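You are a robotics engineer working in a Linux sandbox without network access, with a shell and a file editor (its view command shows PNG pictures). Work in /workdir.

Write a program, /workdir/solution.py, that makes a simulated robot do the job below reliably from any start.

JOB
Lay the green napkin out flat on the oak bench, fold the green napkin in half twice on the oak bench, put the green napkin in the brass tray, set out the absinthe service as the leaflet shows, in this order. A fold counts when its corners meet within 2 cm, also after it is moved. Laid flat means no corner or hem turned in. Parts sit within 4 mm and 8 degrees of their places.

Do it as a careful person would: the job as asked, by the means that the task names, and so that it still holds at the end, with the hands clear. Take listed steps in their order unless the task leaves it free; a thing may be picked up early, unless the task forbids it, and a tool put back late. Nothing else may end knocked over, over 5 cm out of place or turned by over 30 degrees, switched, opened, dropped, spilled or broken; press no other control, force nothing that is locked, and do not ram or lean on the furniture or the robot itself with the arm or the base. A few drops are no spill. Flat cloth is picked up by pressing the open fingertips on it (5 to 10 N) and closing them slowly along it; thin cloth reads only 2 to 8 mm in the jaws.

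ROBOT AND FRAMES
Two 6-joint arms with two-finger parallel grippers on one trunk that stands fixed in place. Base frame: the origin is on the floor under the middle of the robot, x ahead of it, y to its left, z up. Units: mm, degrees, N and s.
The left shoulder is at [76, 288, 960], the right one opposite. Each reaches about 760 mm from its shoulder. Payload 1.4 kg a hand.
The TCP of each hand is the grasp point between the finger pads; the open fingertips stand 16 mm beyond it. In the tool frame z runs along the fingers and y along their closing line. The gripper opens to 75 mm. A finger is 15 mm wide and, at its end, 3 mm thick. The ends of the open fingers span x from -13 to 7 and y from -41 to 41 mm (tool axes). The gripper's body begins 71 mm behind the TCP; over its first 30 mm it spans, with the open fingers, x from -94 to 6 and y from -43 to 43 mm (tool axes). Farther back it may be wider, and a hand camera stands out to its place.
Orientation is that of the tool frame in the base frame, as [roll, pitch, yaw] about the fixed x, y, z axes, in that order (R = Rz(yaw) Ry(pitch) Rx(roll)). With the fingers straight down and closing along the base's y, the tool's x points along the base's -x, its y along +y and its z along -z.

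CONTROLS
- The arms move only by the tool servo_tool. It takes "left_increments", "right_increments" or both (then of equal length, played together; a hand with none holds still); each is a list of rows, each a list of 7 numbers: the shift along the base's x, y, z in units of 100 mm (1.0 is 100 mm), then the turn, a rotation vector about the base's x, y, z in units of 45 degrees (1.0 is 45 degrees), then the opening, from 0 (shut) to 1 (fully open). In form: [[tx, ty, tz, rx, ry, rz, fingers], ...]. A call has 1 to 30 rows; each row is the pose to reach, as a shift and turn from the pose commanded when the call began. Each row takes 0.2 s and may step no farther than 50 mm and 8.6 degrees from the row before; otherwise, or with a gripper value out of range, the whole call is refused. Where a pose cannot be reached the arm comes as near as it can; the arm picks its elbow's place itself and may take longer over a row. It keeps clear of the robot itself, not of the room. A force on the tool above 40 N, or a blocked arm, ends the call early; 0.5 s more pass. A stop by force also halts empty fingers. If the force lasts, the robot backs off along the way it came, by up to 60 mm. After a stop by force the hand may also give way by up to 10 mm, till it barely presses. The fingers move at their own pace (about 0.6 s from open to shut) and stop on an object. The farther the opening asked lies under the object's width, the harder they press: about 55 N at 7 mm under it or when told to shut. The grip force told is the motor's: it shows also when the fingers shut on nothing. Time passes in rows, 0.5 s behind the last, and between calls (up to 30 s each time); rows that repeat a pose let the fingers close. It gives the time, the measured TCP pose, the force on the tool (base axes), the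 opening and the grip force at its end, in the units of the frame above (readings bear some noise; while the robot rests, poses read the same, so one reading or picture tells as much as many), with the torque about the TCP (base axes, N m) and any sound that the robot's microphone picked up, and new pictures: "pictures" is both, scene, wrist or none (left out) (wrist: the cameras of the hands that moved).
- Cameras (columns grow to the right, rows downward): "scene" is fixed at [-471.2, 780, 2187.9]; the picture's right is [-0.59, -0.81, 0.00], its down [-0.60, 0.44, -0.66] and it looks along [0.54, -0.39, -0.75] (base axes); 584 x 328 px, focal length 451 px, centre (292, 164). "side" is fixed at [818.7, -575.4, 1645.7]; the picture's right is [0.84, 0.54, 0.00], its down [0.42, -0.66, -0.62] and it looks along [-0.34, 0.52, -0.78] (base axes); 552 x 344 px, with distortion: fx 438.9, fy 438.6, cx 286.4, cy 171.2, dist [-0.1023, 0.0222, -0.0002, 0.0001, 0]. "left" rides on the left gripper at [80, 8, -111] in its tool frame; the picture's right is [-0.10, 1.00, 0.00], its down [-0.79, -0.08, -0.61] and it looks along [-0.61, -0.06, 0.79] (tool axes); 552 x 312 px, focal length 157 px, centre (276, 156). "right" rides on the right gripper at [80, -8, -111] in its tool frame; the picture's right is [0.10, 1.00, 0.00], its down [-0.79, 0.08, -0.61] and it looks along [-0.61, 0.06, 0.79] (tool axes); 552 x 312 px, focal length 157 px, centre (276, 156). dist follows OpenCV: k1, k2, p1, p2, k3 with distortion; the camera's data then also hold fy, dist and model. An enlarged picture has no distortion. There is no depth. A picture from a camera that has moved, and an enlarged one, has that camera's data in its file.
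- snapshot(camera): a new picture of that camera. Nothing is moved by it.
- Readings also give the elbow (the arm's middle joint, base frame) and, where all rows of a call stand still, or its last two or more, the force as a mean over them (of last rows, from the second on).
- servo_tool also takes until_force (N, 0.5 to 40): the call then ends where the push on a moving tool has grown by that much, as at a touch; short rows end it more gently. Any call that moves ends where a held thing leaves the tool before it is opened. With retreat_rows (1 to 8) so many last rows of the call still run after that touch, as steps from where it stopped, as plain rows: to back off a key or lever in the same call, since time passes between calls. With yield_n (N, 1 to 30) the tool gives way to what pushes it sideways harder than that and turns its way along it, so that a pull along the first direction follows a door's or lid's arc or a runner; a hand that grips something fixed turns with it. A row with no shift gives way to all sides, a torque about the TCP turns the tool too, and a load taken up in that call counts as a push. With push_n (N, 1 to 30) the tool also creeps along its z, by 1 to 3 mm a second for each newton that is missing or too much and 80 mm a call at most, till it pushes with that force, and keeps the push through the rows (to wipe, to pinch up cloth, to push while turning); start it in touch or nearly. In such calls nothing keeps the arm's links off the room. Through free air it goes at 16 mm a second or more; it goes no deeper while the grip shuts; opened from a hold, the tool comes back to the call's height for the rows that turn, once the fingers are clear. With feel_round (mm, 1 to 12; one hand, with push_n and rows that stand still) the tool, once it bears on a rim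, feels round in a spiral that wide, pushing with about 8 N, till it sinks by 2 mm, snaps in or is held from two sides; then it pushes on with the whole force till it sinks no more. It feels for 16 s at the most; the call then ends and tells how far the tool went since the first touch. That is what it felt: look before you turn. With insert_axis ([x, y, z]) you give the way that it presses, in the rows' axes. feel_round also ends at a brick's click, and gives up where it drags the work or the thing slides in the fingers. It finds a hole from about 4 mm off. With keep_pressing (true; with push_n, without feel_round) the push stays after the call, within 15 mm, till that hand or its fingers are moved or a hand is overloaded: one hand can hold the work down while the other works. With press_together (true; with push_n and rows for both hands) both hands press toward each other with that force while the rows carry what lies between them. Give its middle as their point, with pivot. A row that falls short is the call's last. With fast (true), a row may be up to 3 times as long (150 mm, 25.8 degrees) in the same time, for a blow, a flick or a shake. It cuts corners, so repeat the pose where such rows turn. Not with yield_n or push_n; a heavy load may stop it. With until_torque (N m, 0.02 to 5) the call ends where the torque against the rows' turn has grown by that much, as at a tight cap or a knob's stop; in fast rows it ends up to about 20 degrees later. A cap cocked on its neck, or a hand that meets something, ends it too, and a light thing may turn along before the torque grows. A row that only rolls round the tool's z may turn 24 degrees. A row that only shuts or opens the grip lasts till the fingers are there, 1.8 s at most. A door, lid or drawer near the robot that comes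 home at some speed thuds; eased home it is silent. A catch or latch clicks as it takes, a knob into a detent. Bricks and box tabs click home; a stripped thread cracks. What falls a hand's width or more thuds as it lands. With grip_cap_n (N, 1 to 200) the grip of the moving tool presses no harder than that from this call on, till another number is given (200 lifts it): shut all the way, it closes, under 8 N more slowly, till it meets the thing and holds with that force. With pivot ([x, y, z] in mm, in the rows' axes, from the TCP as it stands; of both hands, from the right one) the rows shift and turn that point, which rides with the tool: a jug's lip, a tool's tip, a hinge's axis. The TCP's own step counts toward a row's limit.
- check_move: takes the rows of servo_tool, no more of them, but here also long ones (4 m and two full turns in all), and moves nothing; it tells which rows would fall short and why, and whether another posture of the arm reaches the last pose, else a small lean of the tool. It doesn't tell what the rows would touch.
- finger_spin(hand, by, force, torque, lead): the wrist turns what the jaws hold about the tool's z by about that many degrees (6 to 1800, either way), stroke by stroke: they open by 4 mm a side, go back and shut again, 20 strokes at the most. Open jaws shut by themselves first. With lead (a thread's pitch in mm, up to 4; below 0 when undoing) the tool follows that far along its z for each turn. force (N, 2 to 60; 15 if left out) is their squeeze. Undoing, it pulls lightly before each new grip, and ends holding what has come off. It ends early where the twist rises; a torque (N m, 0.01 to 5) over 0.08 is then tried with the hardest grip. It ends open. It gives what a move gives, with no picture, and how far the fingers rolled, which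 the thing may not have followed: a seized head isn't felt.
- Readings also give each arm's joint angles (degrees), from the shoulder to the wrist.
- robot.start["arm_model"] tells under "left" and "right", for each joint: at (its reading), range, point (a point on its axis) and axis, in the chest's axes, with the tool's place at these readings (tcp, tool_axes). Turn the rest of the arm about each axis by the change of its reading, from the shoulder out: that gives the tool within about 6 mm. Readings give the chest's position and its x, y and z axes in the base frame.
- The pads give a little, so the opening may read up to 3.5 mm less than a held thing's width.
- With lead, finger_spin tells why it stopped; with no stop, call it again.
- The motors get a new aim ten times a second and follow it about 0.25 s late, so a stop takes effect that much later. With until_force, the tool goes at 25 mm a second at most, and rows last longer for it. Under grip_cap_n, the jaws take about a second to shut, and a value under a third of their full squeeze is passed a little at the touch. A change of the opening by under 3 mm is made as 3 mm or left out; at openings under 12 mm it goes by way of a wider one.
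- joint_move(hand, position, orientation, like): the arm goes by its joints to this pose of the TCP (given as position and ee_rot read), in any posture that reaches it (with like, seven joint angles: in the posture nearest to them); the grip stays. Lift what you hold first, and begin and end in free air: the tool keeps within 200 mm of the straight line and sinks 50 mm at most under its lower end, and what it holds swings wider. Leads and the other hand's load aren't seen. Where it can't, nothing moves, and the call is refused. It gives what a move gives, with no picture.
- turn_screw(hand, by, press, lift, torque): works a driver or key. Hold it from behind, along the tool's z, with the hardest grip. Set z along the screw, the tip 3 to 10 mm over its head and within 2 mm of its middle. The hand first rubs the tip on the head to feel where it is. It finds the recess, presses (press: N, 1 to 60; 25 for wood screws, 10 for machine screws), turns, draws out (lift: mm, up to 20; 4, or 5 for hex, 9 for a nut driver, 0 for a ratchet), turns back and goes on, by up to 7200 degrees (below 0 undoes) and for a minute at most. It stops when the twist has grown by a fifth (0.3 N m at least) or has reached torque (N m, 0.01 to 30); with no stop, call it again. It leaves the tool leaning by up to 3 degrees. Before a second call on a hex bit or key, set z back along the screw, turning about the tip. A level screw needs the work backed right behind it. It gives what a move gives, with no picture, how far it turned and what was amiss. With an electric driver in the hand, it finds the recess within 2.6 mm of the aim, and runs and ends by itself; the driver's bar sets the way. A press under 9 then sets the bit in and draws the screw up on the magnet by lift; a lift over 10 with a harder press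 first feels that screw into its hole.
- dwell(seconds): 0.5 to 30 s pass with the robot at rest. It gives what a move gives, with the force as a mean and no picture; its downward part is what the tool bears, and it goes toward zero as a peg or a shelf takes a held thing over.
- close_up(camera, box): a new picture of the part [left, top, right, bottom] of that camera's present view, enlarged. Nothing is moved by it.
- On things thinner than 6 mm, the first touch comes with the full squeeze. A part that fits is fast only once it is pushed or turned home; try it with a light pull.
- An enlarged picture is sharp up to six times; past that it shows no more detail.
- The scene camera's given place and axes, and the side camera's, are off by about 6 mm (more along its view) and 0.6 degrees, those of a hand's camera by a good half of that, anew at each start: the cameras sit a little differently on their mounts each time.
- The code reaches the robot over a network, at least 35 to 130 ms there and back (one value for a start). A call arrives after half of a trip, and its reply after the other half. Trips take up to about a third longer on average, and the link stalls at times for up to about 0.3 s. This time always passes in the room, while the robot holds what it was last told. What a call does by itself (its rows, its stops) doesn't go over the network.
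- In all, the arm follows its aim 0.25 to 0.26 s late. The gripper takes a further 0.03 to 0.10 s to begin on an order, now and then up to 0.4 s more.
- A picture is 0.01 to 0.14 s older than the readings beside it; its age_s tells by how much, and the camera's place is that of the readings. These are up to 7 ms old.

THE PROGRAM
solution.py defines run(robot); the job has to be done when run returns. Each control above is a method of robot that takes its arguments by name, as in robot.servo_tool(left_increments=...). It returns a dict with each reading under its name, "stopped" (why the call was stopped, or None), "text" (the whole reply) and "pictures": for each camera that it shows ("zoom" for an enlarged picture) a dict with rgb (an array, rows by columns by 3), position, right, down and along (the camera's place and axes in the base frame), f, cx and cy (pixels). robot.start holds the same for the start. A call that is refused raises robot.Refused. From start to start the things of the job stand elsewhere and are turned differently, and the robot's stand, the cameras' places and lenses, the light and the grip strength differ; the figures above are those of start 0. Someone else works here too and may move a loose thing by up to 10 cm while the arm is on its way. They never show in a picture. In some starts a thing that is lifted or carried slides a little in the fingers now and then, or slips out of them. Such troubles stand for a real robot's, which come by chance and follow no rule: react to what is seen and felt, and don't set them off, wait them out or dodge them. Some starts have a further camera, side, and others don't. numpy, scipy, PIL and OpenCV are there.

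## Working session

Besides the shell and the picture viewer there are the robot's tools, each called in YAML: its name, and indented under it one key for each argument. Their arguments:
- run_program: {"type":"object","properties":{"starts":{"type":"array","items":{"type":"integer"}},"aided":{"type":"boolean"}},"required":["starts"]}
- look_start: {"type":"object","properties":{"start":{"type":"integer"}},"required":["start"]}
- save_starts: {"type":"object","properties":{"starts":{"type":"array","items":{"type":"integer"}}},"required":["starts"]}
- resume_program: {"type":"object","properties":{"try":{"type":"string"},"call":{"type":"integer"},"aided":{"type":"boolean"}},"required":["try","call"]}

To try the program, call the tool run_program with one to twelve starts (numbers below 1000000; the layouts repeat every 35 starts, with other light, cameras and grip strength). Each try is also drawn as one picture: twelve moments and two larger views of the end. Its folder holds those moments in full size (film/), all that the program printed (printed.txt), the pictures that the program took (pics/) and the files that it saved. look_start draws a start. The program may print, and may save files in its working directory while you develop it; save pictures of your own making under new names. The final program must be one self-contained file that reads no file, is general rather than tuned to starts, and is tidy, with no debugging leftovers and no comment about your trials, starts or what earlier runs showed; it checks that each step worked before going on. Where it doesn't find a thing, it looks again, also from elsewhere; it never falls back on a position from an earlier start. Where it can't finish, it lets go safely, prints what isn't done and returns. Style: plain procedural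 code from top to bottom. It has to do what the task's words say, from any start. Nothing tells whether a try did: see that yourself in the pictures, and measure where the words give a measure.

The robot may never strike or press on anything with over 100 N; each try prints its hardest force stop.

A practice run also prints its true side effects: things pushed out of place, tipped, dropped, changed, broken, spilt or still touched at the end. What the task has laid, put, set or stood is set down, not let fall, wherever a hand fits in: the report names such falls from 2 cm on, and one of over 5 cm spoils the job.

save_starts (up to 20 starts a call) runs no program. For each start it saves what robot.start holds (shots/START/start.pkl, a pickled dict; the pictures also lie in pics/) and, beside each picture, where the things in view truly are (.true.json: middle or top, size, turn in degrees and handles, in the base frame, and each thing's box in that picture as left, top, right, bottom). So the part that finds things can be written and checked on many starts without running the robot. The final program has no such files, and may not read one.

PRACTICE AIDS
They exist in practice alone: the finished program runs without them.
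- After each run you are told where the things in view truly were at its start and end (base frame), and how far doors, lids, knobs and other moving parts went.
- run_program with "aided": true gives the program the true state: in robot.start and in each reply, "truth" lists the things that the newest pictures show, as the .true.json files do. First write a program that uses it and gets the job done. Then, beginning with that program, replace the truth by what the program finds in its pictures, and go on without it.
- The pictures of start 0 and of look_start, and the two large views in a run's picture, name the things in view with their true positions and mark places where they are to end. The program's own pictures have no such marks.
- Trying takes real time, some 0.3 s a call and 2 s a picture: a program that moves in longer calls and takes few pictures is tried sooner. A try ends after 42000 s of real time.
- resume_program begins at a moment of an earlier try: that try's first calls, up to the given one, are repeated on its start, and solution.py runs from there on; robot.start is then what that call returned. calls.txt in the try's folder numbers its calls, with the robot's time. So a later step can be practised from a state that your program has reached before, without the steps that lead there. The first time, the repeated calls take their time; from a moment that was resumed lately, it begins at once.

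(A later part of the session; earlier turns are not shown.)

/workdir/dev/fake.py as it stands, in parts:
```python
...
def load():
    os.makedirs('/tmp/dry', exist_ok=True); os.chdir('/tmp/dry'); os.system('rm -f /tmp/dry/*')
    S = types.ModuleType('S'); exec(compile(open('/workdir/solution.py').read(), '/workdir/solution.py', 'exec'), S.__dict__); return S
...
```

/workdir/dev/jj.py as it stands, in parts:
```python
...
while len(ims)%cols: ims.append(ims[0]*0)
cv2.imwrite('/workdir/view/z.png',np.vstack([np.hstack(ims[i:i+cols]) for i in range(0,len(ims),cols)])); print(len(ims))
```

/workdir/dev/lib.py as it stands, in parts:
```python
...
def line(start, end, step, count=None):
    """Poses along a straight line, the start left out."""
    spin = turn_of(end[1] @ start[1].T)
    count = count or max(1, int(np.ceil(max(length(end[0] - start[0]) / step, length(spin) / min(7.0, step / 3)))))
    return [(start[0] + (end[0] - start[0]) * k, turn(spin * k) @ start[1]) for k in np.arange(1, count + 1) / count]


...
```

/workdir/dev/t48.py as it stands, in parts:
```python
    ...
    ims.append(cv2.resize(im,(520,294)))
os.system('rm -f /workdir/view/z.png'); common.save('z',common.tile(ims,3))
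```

```bash
cd /workdir/runs; for s in 1019 1000 1001 1003 1005 1007 1002 1004; do echo "== $s"; ls 113_start$s/pics | grep -E "(left|right).png" | awk -F_ '$1>60{printf "%s%s ", $1, substr($2,1,1)}' | tr ' ' '\n' | sort -n | tr '\n' ' '; echo; done; cat 113_start1019/pics/003_left.json; cat /workdir/dev/src/20_cam* | head -150
```

```text
== 1019
382l 383r 388l 389r 395l 404l 405r 512l 513r 517l 518r 525l 534l 535r 640l 641r 645l 646r 652l 661l 662r 767l 768r 772l 773r 779l 788l 789r 1029r 1031r 1033r 1035r 1037r 1039r 1252r 1254r 1256r 1258r 1260r 1262r 
== 1000
1470l 1471r 1475l 1476r 1485l 1486r 
== 1001
309l 310r 314l 315r 325l 326r 
== 1003
932l 933r 937l 938r 947l 948r 
== 1005
643l 644r 648l 649r 658l 659r 804l 805r 812l 813r 819l 827l 836l 837r 973l 974r 980l 981r 991l 992r 
== 1007
952l 953r 957l 958r 964l 973l 974r 
== 1002
308l 309r 313l 314r 320l 330l 331r 429l 430r 434l 435r 442l 451l 452r 767r 769r 771r 773r 775r 777r 833r 835r 837r 839r 841r 844r 
== 1004
610l 611r 615l 616r 625l 626r 
{"position": [328.3, 237.9, 1091.6], "right": [0.5864, -0.8085, 0.0503], "down": [-0.8046, -0.5741, 0.1519], "along": [-0.0939, -0.1295, -0.9872], "f": 156.8, "cx": 276.0, "cy": 156.0, "age_s": 0.016}# ---------------------------------------------------------------- cameras

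def camera_axes(picture):
    return turn(turn_of(np.stack([picture["right"], picture["down"], picture["along"]], 1)))


def camera_pose(hand, q, mount_error):
    place, axes = forward(hand, q)
    shift, spin = ARM[hand]["mount"]
    return place + (axes @ (shift + mount_error[..., :3])[..., None])[..., 0], axes @ turn(mount_error[..., 3:]) @ spin


def view_of(hand, picture):
    """A picture of a hand's camera, taken at rest, with its true pose."""
    arm, other = ARM[hand], other_hand(hand)
    return update_view(dict(hand=hand, q=true_joints(hand) - arm["offset"], play=np.zeros(6), rgb=picture["rgb"], f=picture["f"],
                            opening=arm["opening"], centre=np.array([picture["cx"], picture["cy"]]) - 0.5, other=balls(other, *tool(other))))


def look(hand, points=None):
    """A picture from a hand, enlarged to just show these points if some are given."""
    robot = JOB["robot"]
    if points is None:
        return view_of(hand, robot.snapshot(camera=hand)["pictures"][hand])
    f, size = ARM[hand]["lens"]
    place, axes = camera_pose(hand, true_joints(hand), ARM[hand]["mount_error"])
    pixels = project(dict(place=place, axes=axes, f=f, centre=size / 2), points)
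    half = np.clip(np.ptp(pixels, axis=0) / 2, size / 12, size / 2)
    middle = np.clip((pixels.min(0) + pixels.max(0)) / 2, half, size - half)
    return view_of(hand, robot.close_up(camera=hand, box=[*(middle - half).tolist(), *(middle + half).tolist()])["pictures"]["zoom"])


def project(view, points):
    local = (np.asarray(points, float) - view["place"]) @ view["axes"]
    return view["centre"] + view["f"] * local[..., :2] / np.maximum(local[..., 2:], 1.0)


def rays(view, pixels):
    flat = (np.asarray(pixels, float) - view["centre"]) / view["f"]
    return unit(np.concatenate([flat, np.ones_like(flat[..., :1])], -1)) @ view["axes"].T


def on_level(view, pixels, z):
    """Where the rays of these pixels meet the level z."""
    ray = rays(view, pixels)
    return view["place"] + ray * (z - view["place"][2]) / np.minimum(ray[..., 2:], -1e-3)


def sample(image, pixels, outside=0):
    """The image's values at pixel places, of any shape."""
    flat = np.clip(pixels, -10, 4000).reshape(-1, 2).astype(np.float32)
    padded = np.concatenate([flat, np.zeros((-len(flat) % 512, 2), np.float32)]).reshape(-1, 512, 2)
    values = cv2.remap(image, padded, None, cv2.INTER_LINEAR, borderValue=(outside,) * 4)
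    return values.reshape(-1, *image.shape[2:])[:len(flat)].reshape(*pixels.shape[:-1], *image.shape[2:])


def hidden(view):
    """The mask of the pixels that the camera's own gripper or the other arm covers."""
    place, axes = view["tool"]
    mask = np.zeros(view["rgb"].shape[:2], np.uint8)
    half = view["opening"] / 2
    solids = [[(x, y, z) for x in (-96, 8) for y in (-50, 50) for z in (-60, -112)],
              [(x, y, z) for x in (-80, -8) for y in (-36, 36) for z in (-100, -160)]]
    for side in (-1, 1):
        solids.append([(x, side * (half + y), z) for xs, ys, z in (((-16, 10), (-3, 6), 19), ((-90, 8), (-3, 30), -55), ((-90, 8), (-3, 30), -72))
                       for x in xs for y in ys])
    for solid in solids:
        pixels = np.clip(project(view, place + np.array(solid, float) @ axes.T), -3000, 3000)
        cv2.fillConvexPoly(mask, cv2.convexHull(pixels.round().astype(np.int32)), 1)
    for ball in view.get("other", []):
        ray = ball[:3] - view["place"]
        if ray @ view["axes"][:, 2] > ball[3]:
            rim = ball[:3] + 1.1 * ball[3] * unit(np.cross(ray, along(np.arange(0, 360, 30)) @ view["axes"].T))
            cv2.fillConvexPoly(mask, np.clip(project(view, rim), -3000, 3000).round().astype(np.int32), 1)
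    return mask > 0


# ---------------------------------------------------------------- calibration

CALIBRATION_POSES = [(12, 24, 78, 78, 60, 31), (10, 2, 105, 62, 58, 25), (-7, -7, 97, 81, 58, -30), (10, 24, 87, 45, 60, -95),
                     (-9, -7, 83, 80, 60, -110), (28, -34, 108, 63, 89, -99), (42, -13, 132, 52, 118, -98), (30, 24, 82, 76, 115, -60),
                     (38, 3, 101, 60, 120, 29), (28, 40, 62, 70, 115, 45), (-15, 35, 70, 80, 60, 108), (9, -9, 125, 40, 70, 72)]


def level_grid(low, high, cell, z):
    """Points of a level, indexed [x, y]."""
    x, y = np.meshgrid(np.arange(low[0], high[0], cell), np.arange(low[1], high[1], cell), indexing="ij")
    return np.stack([x, y, np.full_like(x, z)], -1)


def seen(view, points):
    """Which of these points lie in the picture, and not behind the hand or the trunk."""
    if "clear" not in view:
        view["clear"] = (~hidden(view)).astype(np.uint8) * 255
    ahead, up = TRUNK - view["place"][[0, 2]]
    sight = points - view["place"]
    return (sample(view["clear"], project(view, points)) > 250) & (sight @ view["axes"][:, 2] > 10) & (sight @ (-up, 0, ahead) > 0)


def blur(image, sigma, weight=None):
    if weight is None:
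        return cv2.GaussianBlur(image.astype(np.float32), (0, 0), sigma)
    total = np.maximum(blur(weight, sigma), 1e-4)
    if image.ndim == 3:
        weight, total = weight[..., None], total[..., None]
    return blur(image * weight, sigma) / total


def grain(view, grid):
    """The bench as seen from straight above with only its fine pattern left, and where that holds."""
    colour = sample(view["rgb"].astype(np.float32), project(view, grid))
    valid = seen(view, grid) & (length(grid - view["place"]) < 2.6 * (view["place"][2] - BENCH))
    light = np.log(colour.sum(2) + 30)
    fine = blur(light, 0.9, valid) - blur(light, 6, valid)
    return fine / np.sqrt(blur(fine ** 2, 8, valid) + 0.006 ** 2) * valid, ndimage.binary_erosion(valid, iterations=5)


def match_features(views, grid):
    """Points that two views share, found from far off: the views' numbers and the points in each."""
    sift, found, pairs = cv2.SIFT_create(nfeatures=1500, contrastThreshold=0.03, edgeThreshold=20), [], []
    for view in views:
        fine, valid = grain(view, grid)
        image = np.clip(128 + 45 * fine, 0, 255).astype(np.uint8)
        points = list({point.pt: point for point in sift.detect(image, valid.astype(np.uint8)) if point.size > 3}.values())
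        for point in points:
            point.angle = 0
        points, marks = sift.compute(image, points)
        found.append((sample(grid.astype(np.float32), np.array([point.pt for point in points])), np.sqrt(marks / marks.sum(1, keepdims=True)))
                     if len(points) > 1 else None)
    for i, j in zip(*np.triu_indices(len(views), 1)):
        if found[i] is None or found[j] is None:
            continue
        likeness = found[i][1] @ found[j][1].T * (cdist(found[i][0], found[j][0]) < 110)
        best = likeness.argmax(1)
        second, top = np.partition(likeness, -2, axis=1)[:, -2:].T
        good = (1 - top < 0.7 * (1 - second)) & (top > 0.85) & (likeness.argmax(0)[best] == np.arange(len(best)))
        one, other = found[i][0][good], found[j][0][best[good]]
        if len(one) >= 10:
            _, agree = cv2.estimateAffine2D(one[:, :2].copy(), other[:, :2].copy(), ransacReprojThreshold=5)
            if agree is not None and agree.sum() >= 8:
                pairs += [(i, j, *a, *b) for a, b in zip(one[agree[:, 0] > 0], other[agree[:, 0] > 0])]
    return np.array(pairs).reshape(-1, 8)


def pose_equations(views, points, sightings, noise, relief):
    """The normal equations for small shifts and turns of the views, and how the points follow their solution.

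    A sighting is a point's number, a view's number, the place at which it was seen and a 2 x 2 weight.
    Most points lie within `relief` of the bench.
    """
```

```bash
cd /workdir/dev; cat src/10_arm*
```

```text
# ---------------------------------------------------------------- arm model

SIDE = {"left": 1.0, "right": -1.0}
SHOULDER = {hand: np.array([60.0, 300.0 * side, 960.0]) for hand, side in SIDE.items()}
UPPER_ARM, FOREARM, FOREARM_BEND, WRIST = 264.0, 252.2, 13.76, 74.0
HAND = np.array([44.0, 0.0, 166.3])
RANGE = np.array([[-148, 173], [-88, 118], [22, 175], [-88, 88], [2, 178], [-118, 118]], float)
SAG = np.array([0, 0.02, 0.04, 0.17, 0.3, 0])
BACKLASH = np.array([0.14, 0.1, 0.0, 0.12, 0.04, 0.08])
DRAG = np.array([1.0, 0.3, 0.3, 0.06, 0.08, 0.1])
STIFFNESS = np.radians([80, 80, 80, 10, 10, 10])
FULL_OPENING = 75.0
TRUNK = np.array([160, 860])  # its front and its top


def other_hand(hand):
    return "left" if hand == "right" else "right"


def link_angles(q):
    return np.radians([q[..., 1], q[..., 1] + q[..., 2] - FOREARM_BEND, q[..., 1] + q[..., 2] + q[..., 3]])


def forward(hand, q):
    """Place and axes of the tool for one set of joint angles, or for many."""
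    side, q = SIDE[hand], np.asarray(q, float)
    yaw = np.radians(-side * q[..., 0])
    upper, fore, wrist = link_angles(q)
    out = 20 + UPPER_ARM * np.sin(upper) + FOREARM * np.sin(fore) + WRIST * np.sin(wrist)
    up = UPPER_ARM * np.cos(upper) + FOREARM * np.cos(fore) + WRIST * np.cos(wrist)
    axes = Rotation.from_euler("ZYX", np.stack([yaw, wrist, np.radians(side * (90 - q[..., 4]))], -1)).as_matrix()
    axes = axes @ turn(-side * q[..., 5:] * Z)
    return SHOULDER[hand] + np.stack([out * np.cos(yaw), out * np.sin(yaw), up], -1) + axes @ HAND, axes


def joints(hand, place, axes):
    """The joint angles for a tool pose; out of reach, the elbow comes out overstretched."""
    side = SIDE[hand]
    wrist = place - axes @ HAND - SHOULDER[hand]
    yaw = heading(wrist)
    x, _, z = (turn(Z * -yaw) @ axes).T
    pitch = np.arctan2(z[0], z[2]) % (2 * np.pi)
    out, up = length(wrist[:2]) - 20 - WRIST * np.sin(pitch), wrist[2] - WRIST * np.cos(pitch)
    stretch = (out ** 2 + up ** 2 - UPPER_ARM ** 2 - FOREARM ** 2) / (2 * UPPER_ARM * FOREARM)
    bend = np.arccos(np.clip(stretch, -1, 1))
    shoulder = np.degrees(np.arctan2(out, up) - np.arctan2(FOREARM * np.sin(bend), UPPER_ARM + FOREARM * np.cos(bend)))
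    elbow = np.degrees(bend - max(0, stretch - 1)) + FOREARM_BEND
    normal = np.array([np.cos(pitch), 0, -np.sin(pitch)])
    return np.array([-side * yaw, shoulder, elbow, np.degrees(pitch) - shoulder - elbow,
                     90 + side * np.degrees(np.arcsin(np.clip(z[1], -1, 1))),
                     side * np.degrees(np.arctan2(x @ np.cross(normal, z), x @ normal))])


def leeway(hand, place, axes):
    """How many degrees the tightest joint has left at this pose; below 0 it is out of reach."""
    q = joints(hand, place, axes) - ARM[hand]["offset"]
    return min((q - RANGE[:, 0]).min(), (RANGE[:, 1] - q).min())


def weight_on_joints(hand, q):
    """The torques (N m) that the arm's own weight puts on its joints."""
    upper, fore, wrist = np.sin(link_angles(q))
    tilt = np.radians(q[4] - 90)
    on_wrist = wrist * (1.05 + 0.62 * np.cos(tilt)) + 0.07 * np.cos(link_angles(q)[2]) * np.cos(np.radians(q[5]))
    on_elbow = on_wrist + 5.44 * fore
    return np.array([0, on_elbow + 8.93 * upper, on_elbow, on_wrist, -0.62 * np.sin(tilt) * -np.cos(link_angles(q)[2]), 0])


def push_on_joints(hand, q):
    """The torques (N m) that the motors need for the force that the tool is to exert."""
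    return ARM[hand]["push"] @ slopes(hand, q)[:3] * np.degrees(0.001)


def slack(hand, q, way):
    """How far the links stand from their motors by sag and backlash, after moving that way."""
    weight = weight_on_joints(hand, q) - push_on_joints(hand, q)
    return SAG * weight + BACKLASH * np.tanh((weight - DRAG * way) / (0.6 * DRAG))


def friction(hand, q):
    """How far each motor's order has to lead it, to move it backward and to move it forward."""
    usual = np.array([0.42, 0.35 + 0.11 * abs(weight_on_joints(hand, q)[1]), 0.95, 0.8, 0.8, 0.75])
    return ARM[hand]["friction"] * [-usual, usual]


# ---------------------------------------------------------------- moving

def read_pose(hand, reply):
    return np.array(reply[hand + "_position"]), Rotation.from_euler("xyz", reply[hand + "_ee_rot"], degrees=True).as_matrix()


def slopes(hand, q):
    """The tool's shift and turn for a degree of each joint."""
    (place, axes), (places, all_axes) = forward(hand, q), forward(hand, q + 0.01 * np.eye(6))
    return np.c_[places - place, turn_of(all_axes @ axes.T)].T / 0.01


def read_joints(hand, reply):
    """The motors' angles, from their own readings and the reading of the tool's pose together."""
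    q = np.delete(reply[hand + "_joint angles"], 2)
    (place, axes), (read_place, read_axes) = forward(hand, q), read_pose(hand, reply)
    noise = np.array([0.12] * 3 + [0.04] * 3)
    table = slopes(hand, q) / noise[:, None]
    return q + np.linalg.solve(table.T @ table + np.eye(6) / 0.035 ** 2, table.T @ (np.r_[read_place - place, turn_of(read_axes @ axes.T)] / noise))


def take_readings(reply):
    JOB["reply"] = reply
    for hand, arm in ARM.items():
        q = read_joints(hand, reply)
        step = q - arm["motors"]
        arm["way"] = np.clip(arm["way"] + np.where(abs(step) > 0.06, step, 0) / 0.16, -1, 1)
        arm["motors"], arm["opening"] = q, reply[hand + "_opening"]
    return reply


def wake(robot):
    """Sets up what is known of the arms before they have moved."""
    JOB.clear()
    JOB["robot"] = robot
    for hand in SIDE:
        model, camera = robot.start["arm_model"][hand], robot.start["pictures"][hand]
        axes = turn(turn_of(np.array(model["tool_axes"]).T))
        place = np.array(model["tcp"]) + robot.start["chest position"]
        q = read_joints(hand, robot.start)
        ARM[hand] = dict(motors=q, order=q, way=np.zeros(6), offset=np.zeros(6), aim=(place, axes), push=np.zeros(3), friction=np.ones((2, 6)), unsure=False,
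                         grip=robot.start[hand + "_opening"], inner=-SIDE[hand], askew=0, cant=0, lens=(camera["f"], np.array(camera["rgb"].shape[1::-1])),
                         mount_error=np.zeros(6), mount=(axes.T @ (camera["position"] - place), axes.T @ camera_axes(camera)))
    take_readings(robot.start)


def true_joints(hand):
    arm = ARM[hand]
    return arm["motors"] + arm["offset"] + slack(hand, arm["motors"], arm["way"])


def tool(hand):
    """Where the tool truly is."""
    return forward(hand, true_joints(hand))


def send(orders, grips, rest=3, **options):
    """Plays joint orders with their openings, for one hand or both, and rests so many rows. Returns the last reply."""
    robot, count = JOB["robot"], max(len(order) for order in orders.values()) + rest
    orders = {hand: np.array([ARM[hand]["order"], *order] + [order[-1]] * (count - len(order))) for hand, order in orders.items()}
    grips = {hand: np.array([ARM[hand]["grip"], *grip] + [grip[-1]] * (count - len(grip))) for hand, grip in grips.items()}
    parts = np.ones(count)
    limit = 2.9 if options.get("fast") else 0.96
    for hand, order in orders.items():
        places, axes = forward(hand, order)
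        parts = np.max([parts, length(np.diff(places, axis=0)) / 50 / limit,
                        length(turn_of(axes[1:] @ axes[:-1].transpose(0, 2, 1))) / 8.6 / limit], axis=0)
    times = np.concatenate([k + np.arange(1, n + 1) / n for k, n in enumerate(np.ceil(parts).astype(int))])
    for first in range(0, len(times), 30):
        rows = {}
        for hand, arm in ((hand, ARM[hand]) for hand in orders):
            table = np.c_[orders[hand], grips[hand]]
            table = np.stack([np.interp(times[first:first + 30], np.arange(count + 1), column) for column in table.T], 1)
            (place, axes), (places, all_axes) = forward(hand, arm["order"]), forward(hand, table[:, :6])
            rows[hand + "_increments"] = np.c_[(places - place) / 100, turn_of(all_axes @ axes.T) / 45,
                                               np.clip(table[:, 6] / FULL_OPENING, 0, 1)].tolist()
            arm["order"], arm["grip"] = table[-1, :6], table[-1, 6]
        reply = take_readings(robot.servo_tool(**rows, **options))
        if reply["stopped"] or "out of reach" in reply["text"]:
            for hand, arm in ((hand, ARM[hand]) for hand in orders):
                lead = 0 if reply["stopped"] else np.clip(9 * arm["way"], *friction(hand, arm["motors"]))
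                arm.update(order=arm["motors"] + lead, aim=tool(hand), push=np.zeros(3), unsure=True)
            reply["stopped"] = reply["stopped"] or "out of reach"
            break
    return reply


def renew_order(hand):
    """After a stop it is only roughly known what the arm was last told; this tells it its pose anew."""
    place, axes = forward(hand, ARM[hand]["order"])
    try:
        take_readings(JOB["robot"].joint_move(hand=hand, position=place.tolist(), like=JOB["reply"][hand + "_joint angles"],
                                              orientation=Rotation.from_matrix(axes).as_euler("xyz", degrees=True).tolist()))
        ARM[hand]["unsure"] = bool(JOB["reply"]["stopped"])
        log('   renewed', hand, lead_of(hand))  #dev
    except JOB["robot"].Refused as e:  #dev
        log('   renew refused', e)  #dev
    except JOB["robot"].Refused:
        pass


def lead_of(hand):
    """By how much each motor's order lies ahead of it against the friction."""
    arm = ARM[hand]
    return arm["order"] - arm["motors"] - push_on_joints(hand, arm["motors"]) / STIFFNESS


def orders_for(hand, path, push=None):
    """The motor orders that take the links along a path of true joint angles, leading the friction.

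    The force that the tool exerts changes evenly to `push` on the way.
    """
    arm = ARM[hand]
    last, lead, way = true_joints(hand), lead_of(hand), arm["way"]
    orders = []
    for q, arm["push"] in zip(path, np.linspace(arm["push"], arm["push"] if push is None else push, len(path) + 1)[1:]):
        moves = abs(q - last) > 0.07
        way = np.where(moves, np.sign(q - last), way)
        lead = np.clip(np.where(moves, 9 * way, lead), *friction(hand, q))
        last = np.where(moves, q, last)
        order = q - arm["offset"] - slack(hand, q, way) + lead + push_on_joints(hand, q) / STIFFNESS
        orders.append(np.clip(order, RANGE[:, 0] - [0, 0, 4, 0, 0, 0], RANGE[:, 1] - 1))
    return orders


def line(start, end, step, count=None):
    """Poses along a straight line, the start left out."""
    spin = turn_of(end[1] @ start[1].T)
    count = count or max(1, int(np.ceil(max(length(end[0] - start[0]) / step, length(spin) / min(7.0, step / 3)))))
    return [(start[0] + (end[0] - start[0]) * k, turn(spin * k) @ start[1]) for k in np.arange(1, count + 1) / count]


def drive(paths, grip=None, push=None, free=True, **options):
    """Takes each hand through its true joint angles, one set a row, easing into the last.

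    A move that ends in free air tells how much friction the joints have.
    """
    starts = {hand: true_joints(hand) for hand in paths}
    paths = {hand: np.array([starts[hand], *path]) for hand, path in paths.items()}
    paths = {hand: [*path[1:-1], *(path[-1] - np.outer([0.45, 0.15, 0], path[-1] - path[-2]))] for hand, path in paths.items()}
    reply = send({hand: orders_for(hand, path, push) for hand, path in paths.items()},
                 {hand: [ARM[hand]["grip"] if grip is None else grip] * len(path) for hand, path in paths.items()}, **options)
    for hand, path in paths.items():
        travel = path[-1] - [starts[hand], *path][-5:][0]
        if free and not reply["stopped"] and ARM[hand]["unsure"]:
            if tool(hand)[0][2] > BENCH + 50:
                renew_order(hand)
        elif free and not reply["stopped"]:
            share = np.where([travel < -0.7, travel > 0.7], np.clip(lead_of(hand) / friction(hand, path[-1]), 0.6, 1.5), 1)
            ARM[hand]["friction"] = np.clip(ARM[hand]["friction"] * share ** 0.4, 0.45, 1.9)
    return reply


def follow(paths, grip=None, **options):
    """Takes each hand through its list of true tool poses, one a row."""
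    for hand, path in paths.items():
        ARM[hand]["aim"] = path[-1]
    return drive({hand: [joints(hand, *pose) for pose in path] for hand, path in paths.items()}, grip, **options)


def move(hand, *stops, step=35, grip=None, **options):
    """Straight lines through stops, each a place or a (place, axes) pair."""
    path = [ARM[hand]["aim"]]
    for stop in stops:
        path += line(path[-1], stop if isinstance(stop, tuple) else (np.asarray(stop, float), path[-1][1]), step)
    return follow({hand: path[1:]}, grip, **options)


def settle(hand, margin=1.0, tries=4):
    """Brings the joints that stuck short of the aim up to it anew, from above. Returns the miss."""
    goal = joints(hand, *ARM[hand]["aim"])
    for _ in range(tries):
        q = true_joints(hand)
        effect = slopes(hand, q) * (goal - q) * np.array([1, 1, 1, 1.2, 1.2, 1.2])[:, None]
        if length(effect.sum(1)) < margin:
            break
        stuck = length(effect.T) > min(0.45 * margin, 0.9 * length(effect.T).max())
        end = np.where(stuck, goal, q)
        back = end - stuck * np.where([0, 1, 1, 1, 0, 0], [0, 1, 1, -1, 0, 0], np.sign(goal - q))
        drive({hand: [back, back, back, (back + end) / 2, end]})
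    return length(tool(hand)[0] - ARM[hand]["aim"][0])


def set_fingers(hands, opening, rows=1, **options):
    """Opens or shuts the fingers over so many rows while the arms keep their orders."""
    hands = [hands] if isinstance(hands, str) else hands
    return send({hand: [ARM[hand]["order"]] * rows for hand in hands},
                {hand: list(np.linspace(ARM[hand]["grip"], opening, rows + 1)[1:]) for hand in hands}, **options)


# Balls, each a middle in the tool's axes and a radius, that cover the hand but for its fingertips.
HAND_BALLS = np.array([[-44, 0, -235, 84], [-44, 0, -166, 62], [-44, 0, -112, 42], [30, 0, -135, 22], [85, 0, -118, 30]]
                      + [[x, y, z, radius] for y in (-30, 30) for x, z, radius in ((-78, -87, 22), (-44, -87, 24), (-10, -87, 22), (-55, -55, 18),
                                                                                  (-20, -50, 24), (-12, -20, 18))], float)


def balls(hand, place, axes):
    """Balls that cover the hand, the forearm and the upper arm near the elbow."""
    q = joints(hand, place, axes)
    upper, fore, _ = link_angles(q)
    out = along(-SIDE[hand] * q[0])
    upper_arm = SHOULDER[hand] + 20 * out + np.outer([0.5, 0.75, 1], UPPER_ARM * (np.sin(upper) * out + np.cos(upper) * Z))
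    forearm = upper_arm[-1] + np.outer([0.25, 0.5, 0.75, 1], FOREARM * (np.sin(fore) * out + np.cos(fore) * Z))
    return np.r_[np.c_[place + HAND_BALLS[:, :3] @ axes.T, HAND_BALLS[:, 3]], np.c_[np.r_[upper_arm, forearm], np.full(7, 60)]]


def room_between(one, other):
    """The room between the balls of two arms, for one posture of each or many. The robot gives its elbows a wider berth."""
    one, other = one[..., None, :], other[..., None, :, :]
    berth = 30 * (np.arange(other.shape[-2]) == len(HAND_BALLS) + 2)
    return (length(one[..., :3] - other[..., :3]) - one[..., 3] - other[..., 3] - np.maximum(berth[:, None], berth)).min((-2, -1))


def clearance(poses, posts=None, berth=83):
    """The least room that the arms have, from each other, the trunk, the bench and these posts (x, y, radius, top)."""
    parts = [balls(hand, *pose) for hand, pose in poses.items()]
    every = np.concatenate(parts)
    posts = JOB.get("posts", []) if posts is None else posts
    room = min((length(np.maximum(every[:, [0, 2]] - TRUNK + (25, 37), 0)) - berth).min(), (every[:, 2] - every[:, 3]).min() - BENCH)
    if len(posts):
        posts = np.array(posts)
        gaps = np.maximum([cdist(every[:, :2], posts[:, :2]) - posts[:, 2], every[:, 2:3] - posts[:, 3]], 0)
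        room = min(room, (np.hypot(*gaps) - every[:, 3:]).min())
    return min(room, room_between(*parts)) if len(parts) == 2 else room
```

```bash
cd /workdir/dev; cat > pp.py <<'E'
import sys,glob,cv2,numpy as np,os
cols,w=int(sys.argv[1]),int(sys.argv[2]); ims=[]
for a in sys.argv[3:]:
    r,sl=a.split('@'); fs=sorted(glob.glob(f'/workdir/runs/{r}/pics/*.png'),key=lambda f:int(f.split('/')[-1].split('_')[0]))
    for s in sl.split(','):
        lo,hi=(map(int,s.split(':')) if ':' in s else (int(s),int(s)))
        for f in fs:
            n=int(f.split('/')[-1].split('_')[0])
            if lo<=n<=hi:
                im=cv2.imread(f); h=int(w*.57); k=min(w/im.shape[1],h/im.shape[0]); im=cv2.resize(im,None,fx=k,fy=k,interpolation=cv2.INTER_AREA)[:h,:w]; o=np.zeros((h,w,3),np.uint8); o[:im.shape[0],:im.shape[1]]=im
                cv2.putText(o,f'{r[-4:]}#{n}',(3,h-6),0,.45,(0,255,255),1); ims.append(o)
while len(ims)%cols: ims.append(ims[0]*0)
os.system('rm -f /workdir/view/z.png')
cv2.imwrite('/workdir/view/z.png',np.vstack([np.hstack(ims[i:i+cols]) for i in range(0,len(ims),cols)])); print(len(ims))
E
python3 pp.py 3 480 113_start1019@382,388,395,404,405,534,535,661,662,788,789 113_start1006@300:340 | tail -1
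```

```text
24
```

View /workdir/view/z.png

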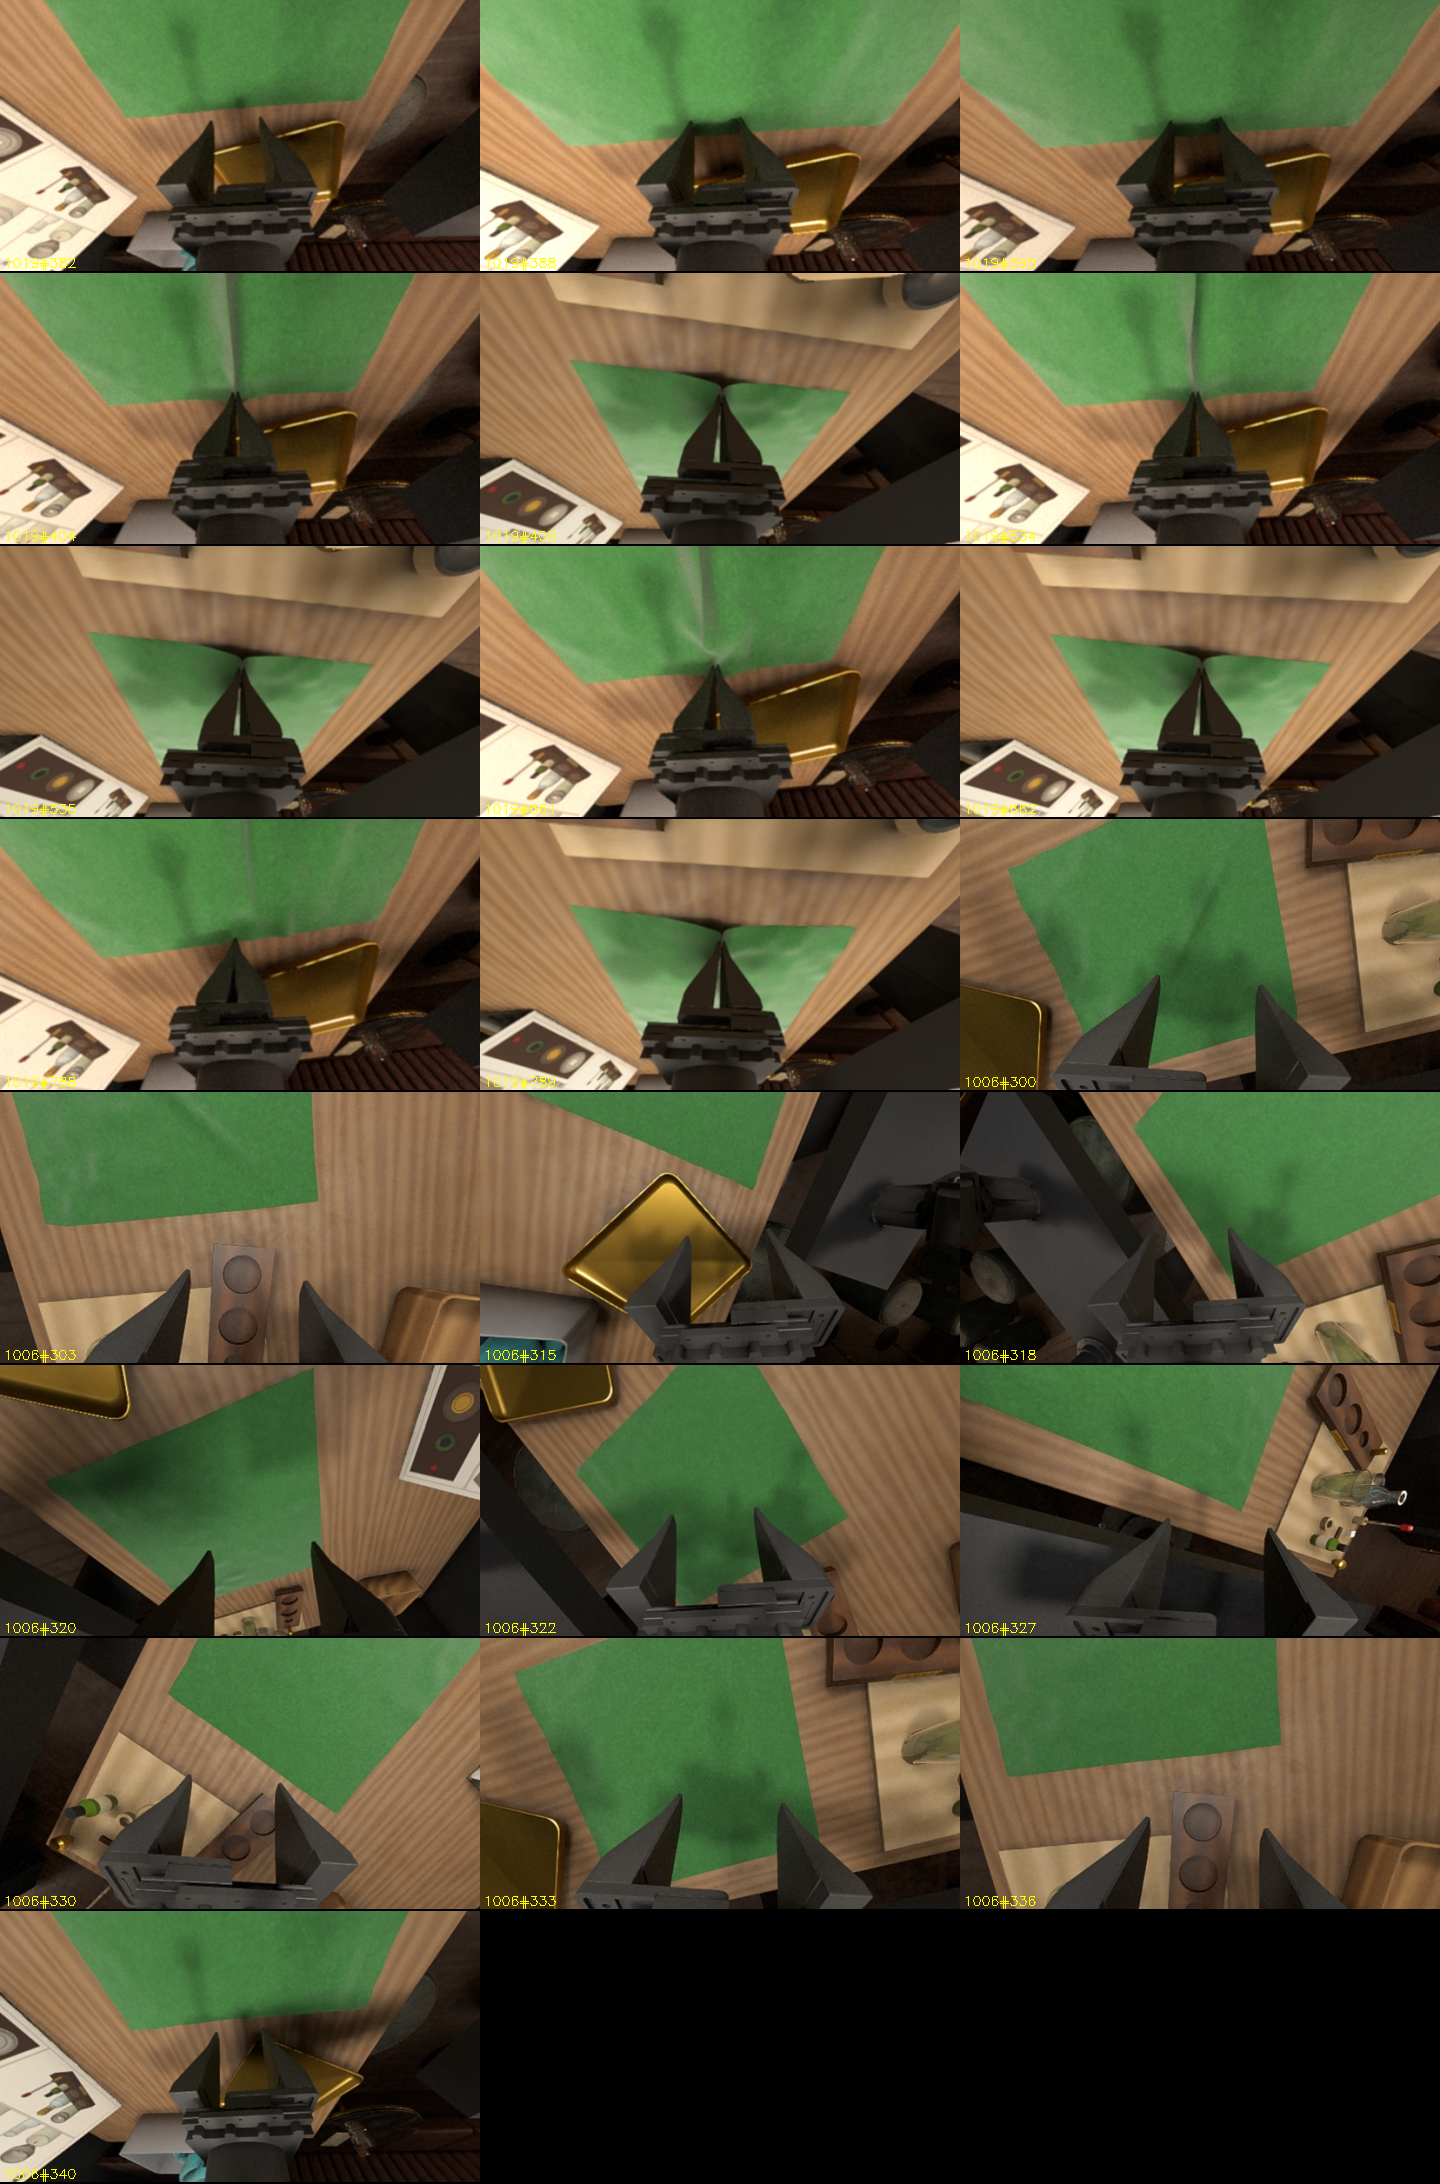

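```bash
cd /workdir/runs; for a in 1001:326 1003:948 1005:992 1007:974 1000:1486; do s=${a%:*}; n=${a#*:}; echo "== $s"; ls 113_start$s/pics | grep png | awk -F_ -v n=$n '$1+0>n && $1+0<n+130{print $1+0}' | sort -n | tr '\n' ' '; echo; done; cd /workdir/runs; for d in 109_* 102_*; do echo "$d $(grep -E '^(strip|quarter|tray) #' $d/dev.txt | head -3 | sed -E 's/ #[0-9]+//; s/, /,/g; s/\]\] .*/]]/' | tr '\n' ' ')"; done
```

```text
== 1001
341 347 353 358 368 370 373 375 378 380 384 386 402 405 407 409 425 427 430 432 450 453 455 
== 1003
960 965 971 976 984 986 990 993 997 999 1015 1017 1019 1021 1039 1041 1043 1045 1050 1052 1060 1062 1069 1071 1076 
== 1005
1004 1009 1014 1018 1026 1028 1033 1035 1038 1040 1058 1060 1062 1064 1069 1071 1078 1080 1085 1088 1090 1092 1102 1110 1112 1113 
== 1007
985 990 997 1002 1010 1012 1016 1019 1022 1024 1043 1045 1047 1049 1054 1056 1063 1065 1070 1072 1074 1076 1084 1092 1094 1095 
== 1000
1500 1505 1511 1516 1524 1526 1531 1534 1537 1540 1558 1561 1564 1567 1575 1578 1581 1584 1589 1593 1601 1604 1609 1611 1613 1615 
109_start420 strip [[511,304,736],[487,-65,736],[499,-68,737],[510,309,741]] quarter [[498,-65,737],[482,-71,736],[493,-74,736],[492,-71,737]] 
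109_start421 strip [[494,319,736],[497,-53,736],[500,-55,737],[494,320,739]] quarter [[492,-60,738],[496,-53,736],[498,-55,737],[490,-59,737]] 
109_start422 strip [[503,328,736],[506,-49,736],[507,-47,736],[499,326,737]] quarter [[499,-52,745],[505,-49,736],[505,-48,737],[496,-49,744]] 
109_start425 strip [[502,311,736],[501,-67,736],[502,-67,737],[503,308,738]] quarter [[498,-66,739],[500,-67,736],[501,-67,737],[497,-64,738]] 
109_start426 strip [[498,307,736],[494,-68,736],[508,-68,736],[501,308,737]] quarter [[500,-69,739],[483,-76,736],[493,-78,737],[494,-72,737]] 
109_start427 strip [[511,366,736],[483,4,735],[498,-12,736],[510,362,738]] quarter [[493,-14,738],[481,5,735],[496,-11,736],[491,-11,737]] 
109_start432 strip [[486,316,736],[493,-59,736],[497,-59,736],[487,317,737]] quarter [[492,-58,739],[492,-59,736],[494,-59,737],[490,-58,738]] 
109_start436 strip [[507,318,739],[511,-56,736],[513,-59,737],[505,317,742]] quarter [[512,-53,738],[510,-56,736],[511,-59,737],[510,-53,738]] 
109_start442 strip [[479,336,738],[511,-40,736],[514,-55,736],[515,322,736]] quarter [[475,-69,736],[510,-40,736],[513,-55,736],[507,-56,737]] 
109_start445 strip [[503,262,736],[513,-112,736],[515,-109,736],[504,257,746]] quarter [[514,-117,739],[513,-112,736],[515,-110,736],[511,-119,736]] 
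109_start449 strip [[496,258,737],[502,-117,736],[514,-110,745],[500,265,738]] quarter [[504,-103,740],[500,-119,736],[507,-114,741],[501,-113,741]] 
109_start450 strip [[483,268,737],[505,-107,736],[508,-106,738],[485,268,738]] quarter [[516,-99,738],[504,-107,736],[508,-106,736],[513,-99,737]] 
102_start396 strip [[493,309,742],[499,-63,736],[503,-60,736],[492,309,743]] quarter [[498,-60,740],[498,-63,736],[499,-62,736],[494,-61,739]] tray [[496,-58,741],[497,-62,736],[498,-61,736],[493,-60,739]] 
102_start397 
102_start398 strip [[505,219,736],[505,-157,736],[506,-156,736],[507,219,739]] quarter [[497,-159,738],[496,-162,736],[496,-161,736],[493,-162,737]] tray [[393,271,742],[391,269,740],[392,270,741],[388,269,741]] 
102_start399 
102_start401 strip [[508,316,736],[506,-61,736],[510,-59,740],[508,315,737]] quarter [[504,-59,740],[504,-60,736],[508,-59,738],[503,-58,738]] tray [[500,339,743],[500,337,740],[502,339,742],[497,339,742]] 
102_start402 strip [[508,311,736],[496,-66,736],[501,-66,742],[509,308,737]] quarter [[493,-69,739],[495,-65,736],[500,-65,739],[492,-67,738]] tray [[422,355,751],[427,356,747],[427,355,752],[421,355,750]] 
102_start403 
102_start404 
102_start408 strip [[499,319,736],[505,-53,736],[507,-56,737],[498,319,744]] quarter [[506,-51,740],[504,-53,736],[506,-56,737],[503,-50,738]] tray [[462,368,744],[458,367,740],[458,366,741],[459,370,742]] 
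102_start412 strip [[499,321,738],[505,-58,736],[505,-57,743],[504,316,736]] quarter [[496,-62,743],[504,-57,736],[504,-57,742],[498,-59,742]] tray [[523,386,755],[526,389,750],[526,388,751],[519,387,753]] 
102_start417 strip [[489,405,736],[512,31,736],[514,15,736],[524,392,736]] quarter [[471,-6,736],[511,30,736],[512,14,736],[505,6,741]] tray [[391,446,755],[433,477,740],[433,457,742],[422,454,756]] 
102_start419 strip [[502,304,736],[505,-65,736],[505,-65,737],[498,300,756]] quarter [[497,-67,738],[504,-65,736],[504,-65,737],[499,-66,737]] tray [[514,366,750],[517,367,750],[516,366,750],[513,365,750]] 
```

```bash
cd /workdir/dev; python3 pp.py 3 420 113_start1001@341,347,353,358,368,373,375,378,380,402,405,407 | tail -1
```

```text
12
```

View /workdir/view/z.png

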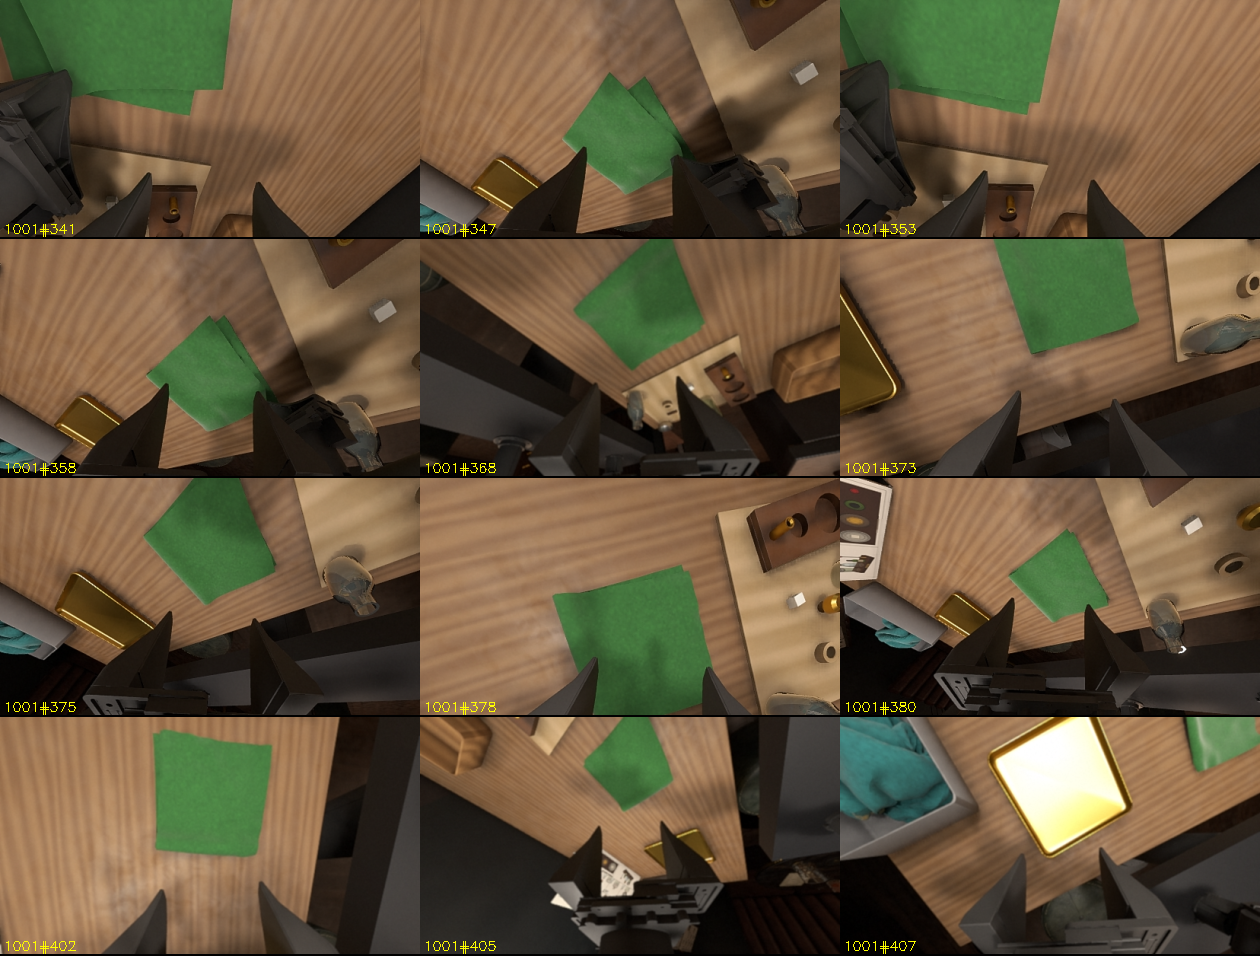

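```bash
cd /workdir/dev; cat > td.py <<'E'
import sys,glob,cv2,numpy as np,os,json
# top-down crops round the green blob, by the raw camera data
cols,half=int(sys.argv[1]),float(sys.argv[2]); W=int(os.environ.get('W',300)); ims=[]
for a in sys.argv[3:]:
    r,sl=a.split('@')
    for s in sl.split(','):
        f=glob.glob(f'/workdir/runs/{r}/pics/{int(s):03d}_*.png')[0]; im=cv2.imread(f); c=json.load(open(f[:-3]+'json'))
        R=np.array([c['right'],c['down'],c['along']]); p=np.array(c['position'])
        def top(m,h,n):
            x,y=np.meshgrid(np.linspace(m[0]+h,m[0]-h,n),np.linspace(m[1]+h,m[1]-h,n),indexing='ij'); P=np.stack([x,y,0*x+737],-1); l=(P-p)@R.T
            u=(np.array([c['cx'],c['cy']])+c['f']*l[...,:2]/np.maximum(l[...,2:],1)).astype(np.float32); return cv2.remap(im,u,None,cv2.INTER_CUBIC),P
        t,P=top((420,100),400,200); t=t.astype(int); g=(t[...,1]>t[...,2]+15)&(t[...,1]>t[...,0]+25)
        m=np.median(P[g],0)+eval(os.environ.get('OFF','0')); o=top(m,half,W)[0]
        g=o[...,1].astype(float); k=(o[...,1]>o[...,2].astype(int)+15); mu=np.median(g[k]); o=np.where(k[...,None],np.clip(o+3*(g-mu)[...,None]+40,0,255),o).astype(np.uint8)
        cv2.putText(o,f'{r[-4:]}#{s}',(3,W-6),0,.45,(0,255,255),1); cv2.line(o,(5,8),(5+int(20*W/2/half),8),(255,255,255),2); ims.append(o)
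while len(ims)%cols: ims.append(ims[0]*0)
os.system('rm -f /workdir/view/z.png')
cv2.imwrite('/workdir/view/z.png',np.vstack([np.hstack(ims[i:i+cols]) for i in range(0,len(ims),cols)]))
E
python3 td.py 5 150 113_start1001@347,358,378,402,450 113_start1003@965,976,997,1015,1039 113_start1005@1009,1018,1038,1058,1060; grep -h "tips" ../runs/109_start42[0-5]/dev.txt
```

```text
   tips [535.48 -10.47] [495.27 -62.67]
   tips [513.75 -44.12] [496.07 -62.92]
   tips [543.01  -5.01] [498.25 -55.46]
   tips [524.41 -20.99] [499.23 -54.52]
   tips [548.04   3.15] [500.57 -49.89]
   tips [527.3  -14.49] [499.49 -50.28]
   tips [540.35 -10.63] [496.57 -61.3 ]
   tips [527.32 -28.6 ] [495.53 -60.26]
```

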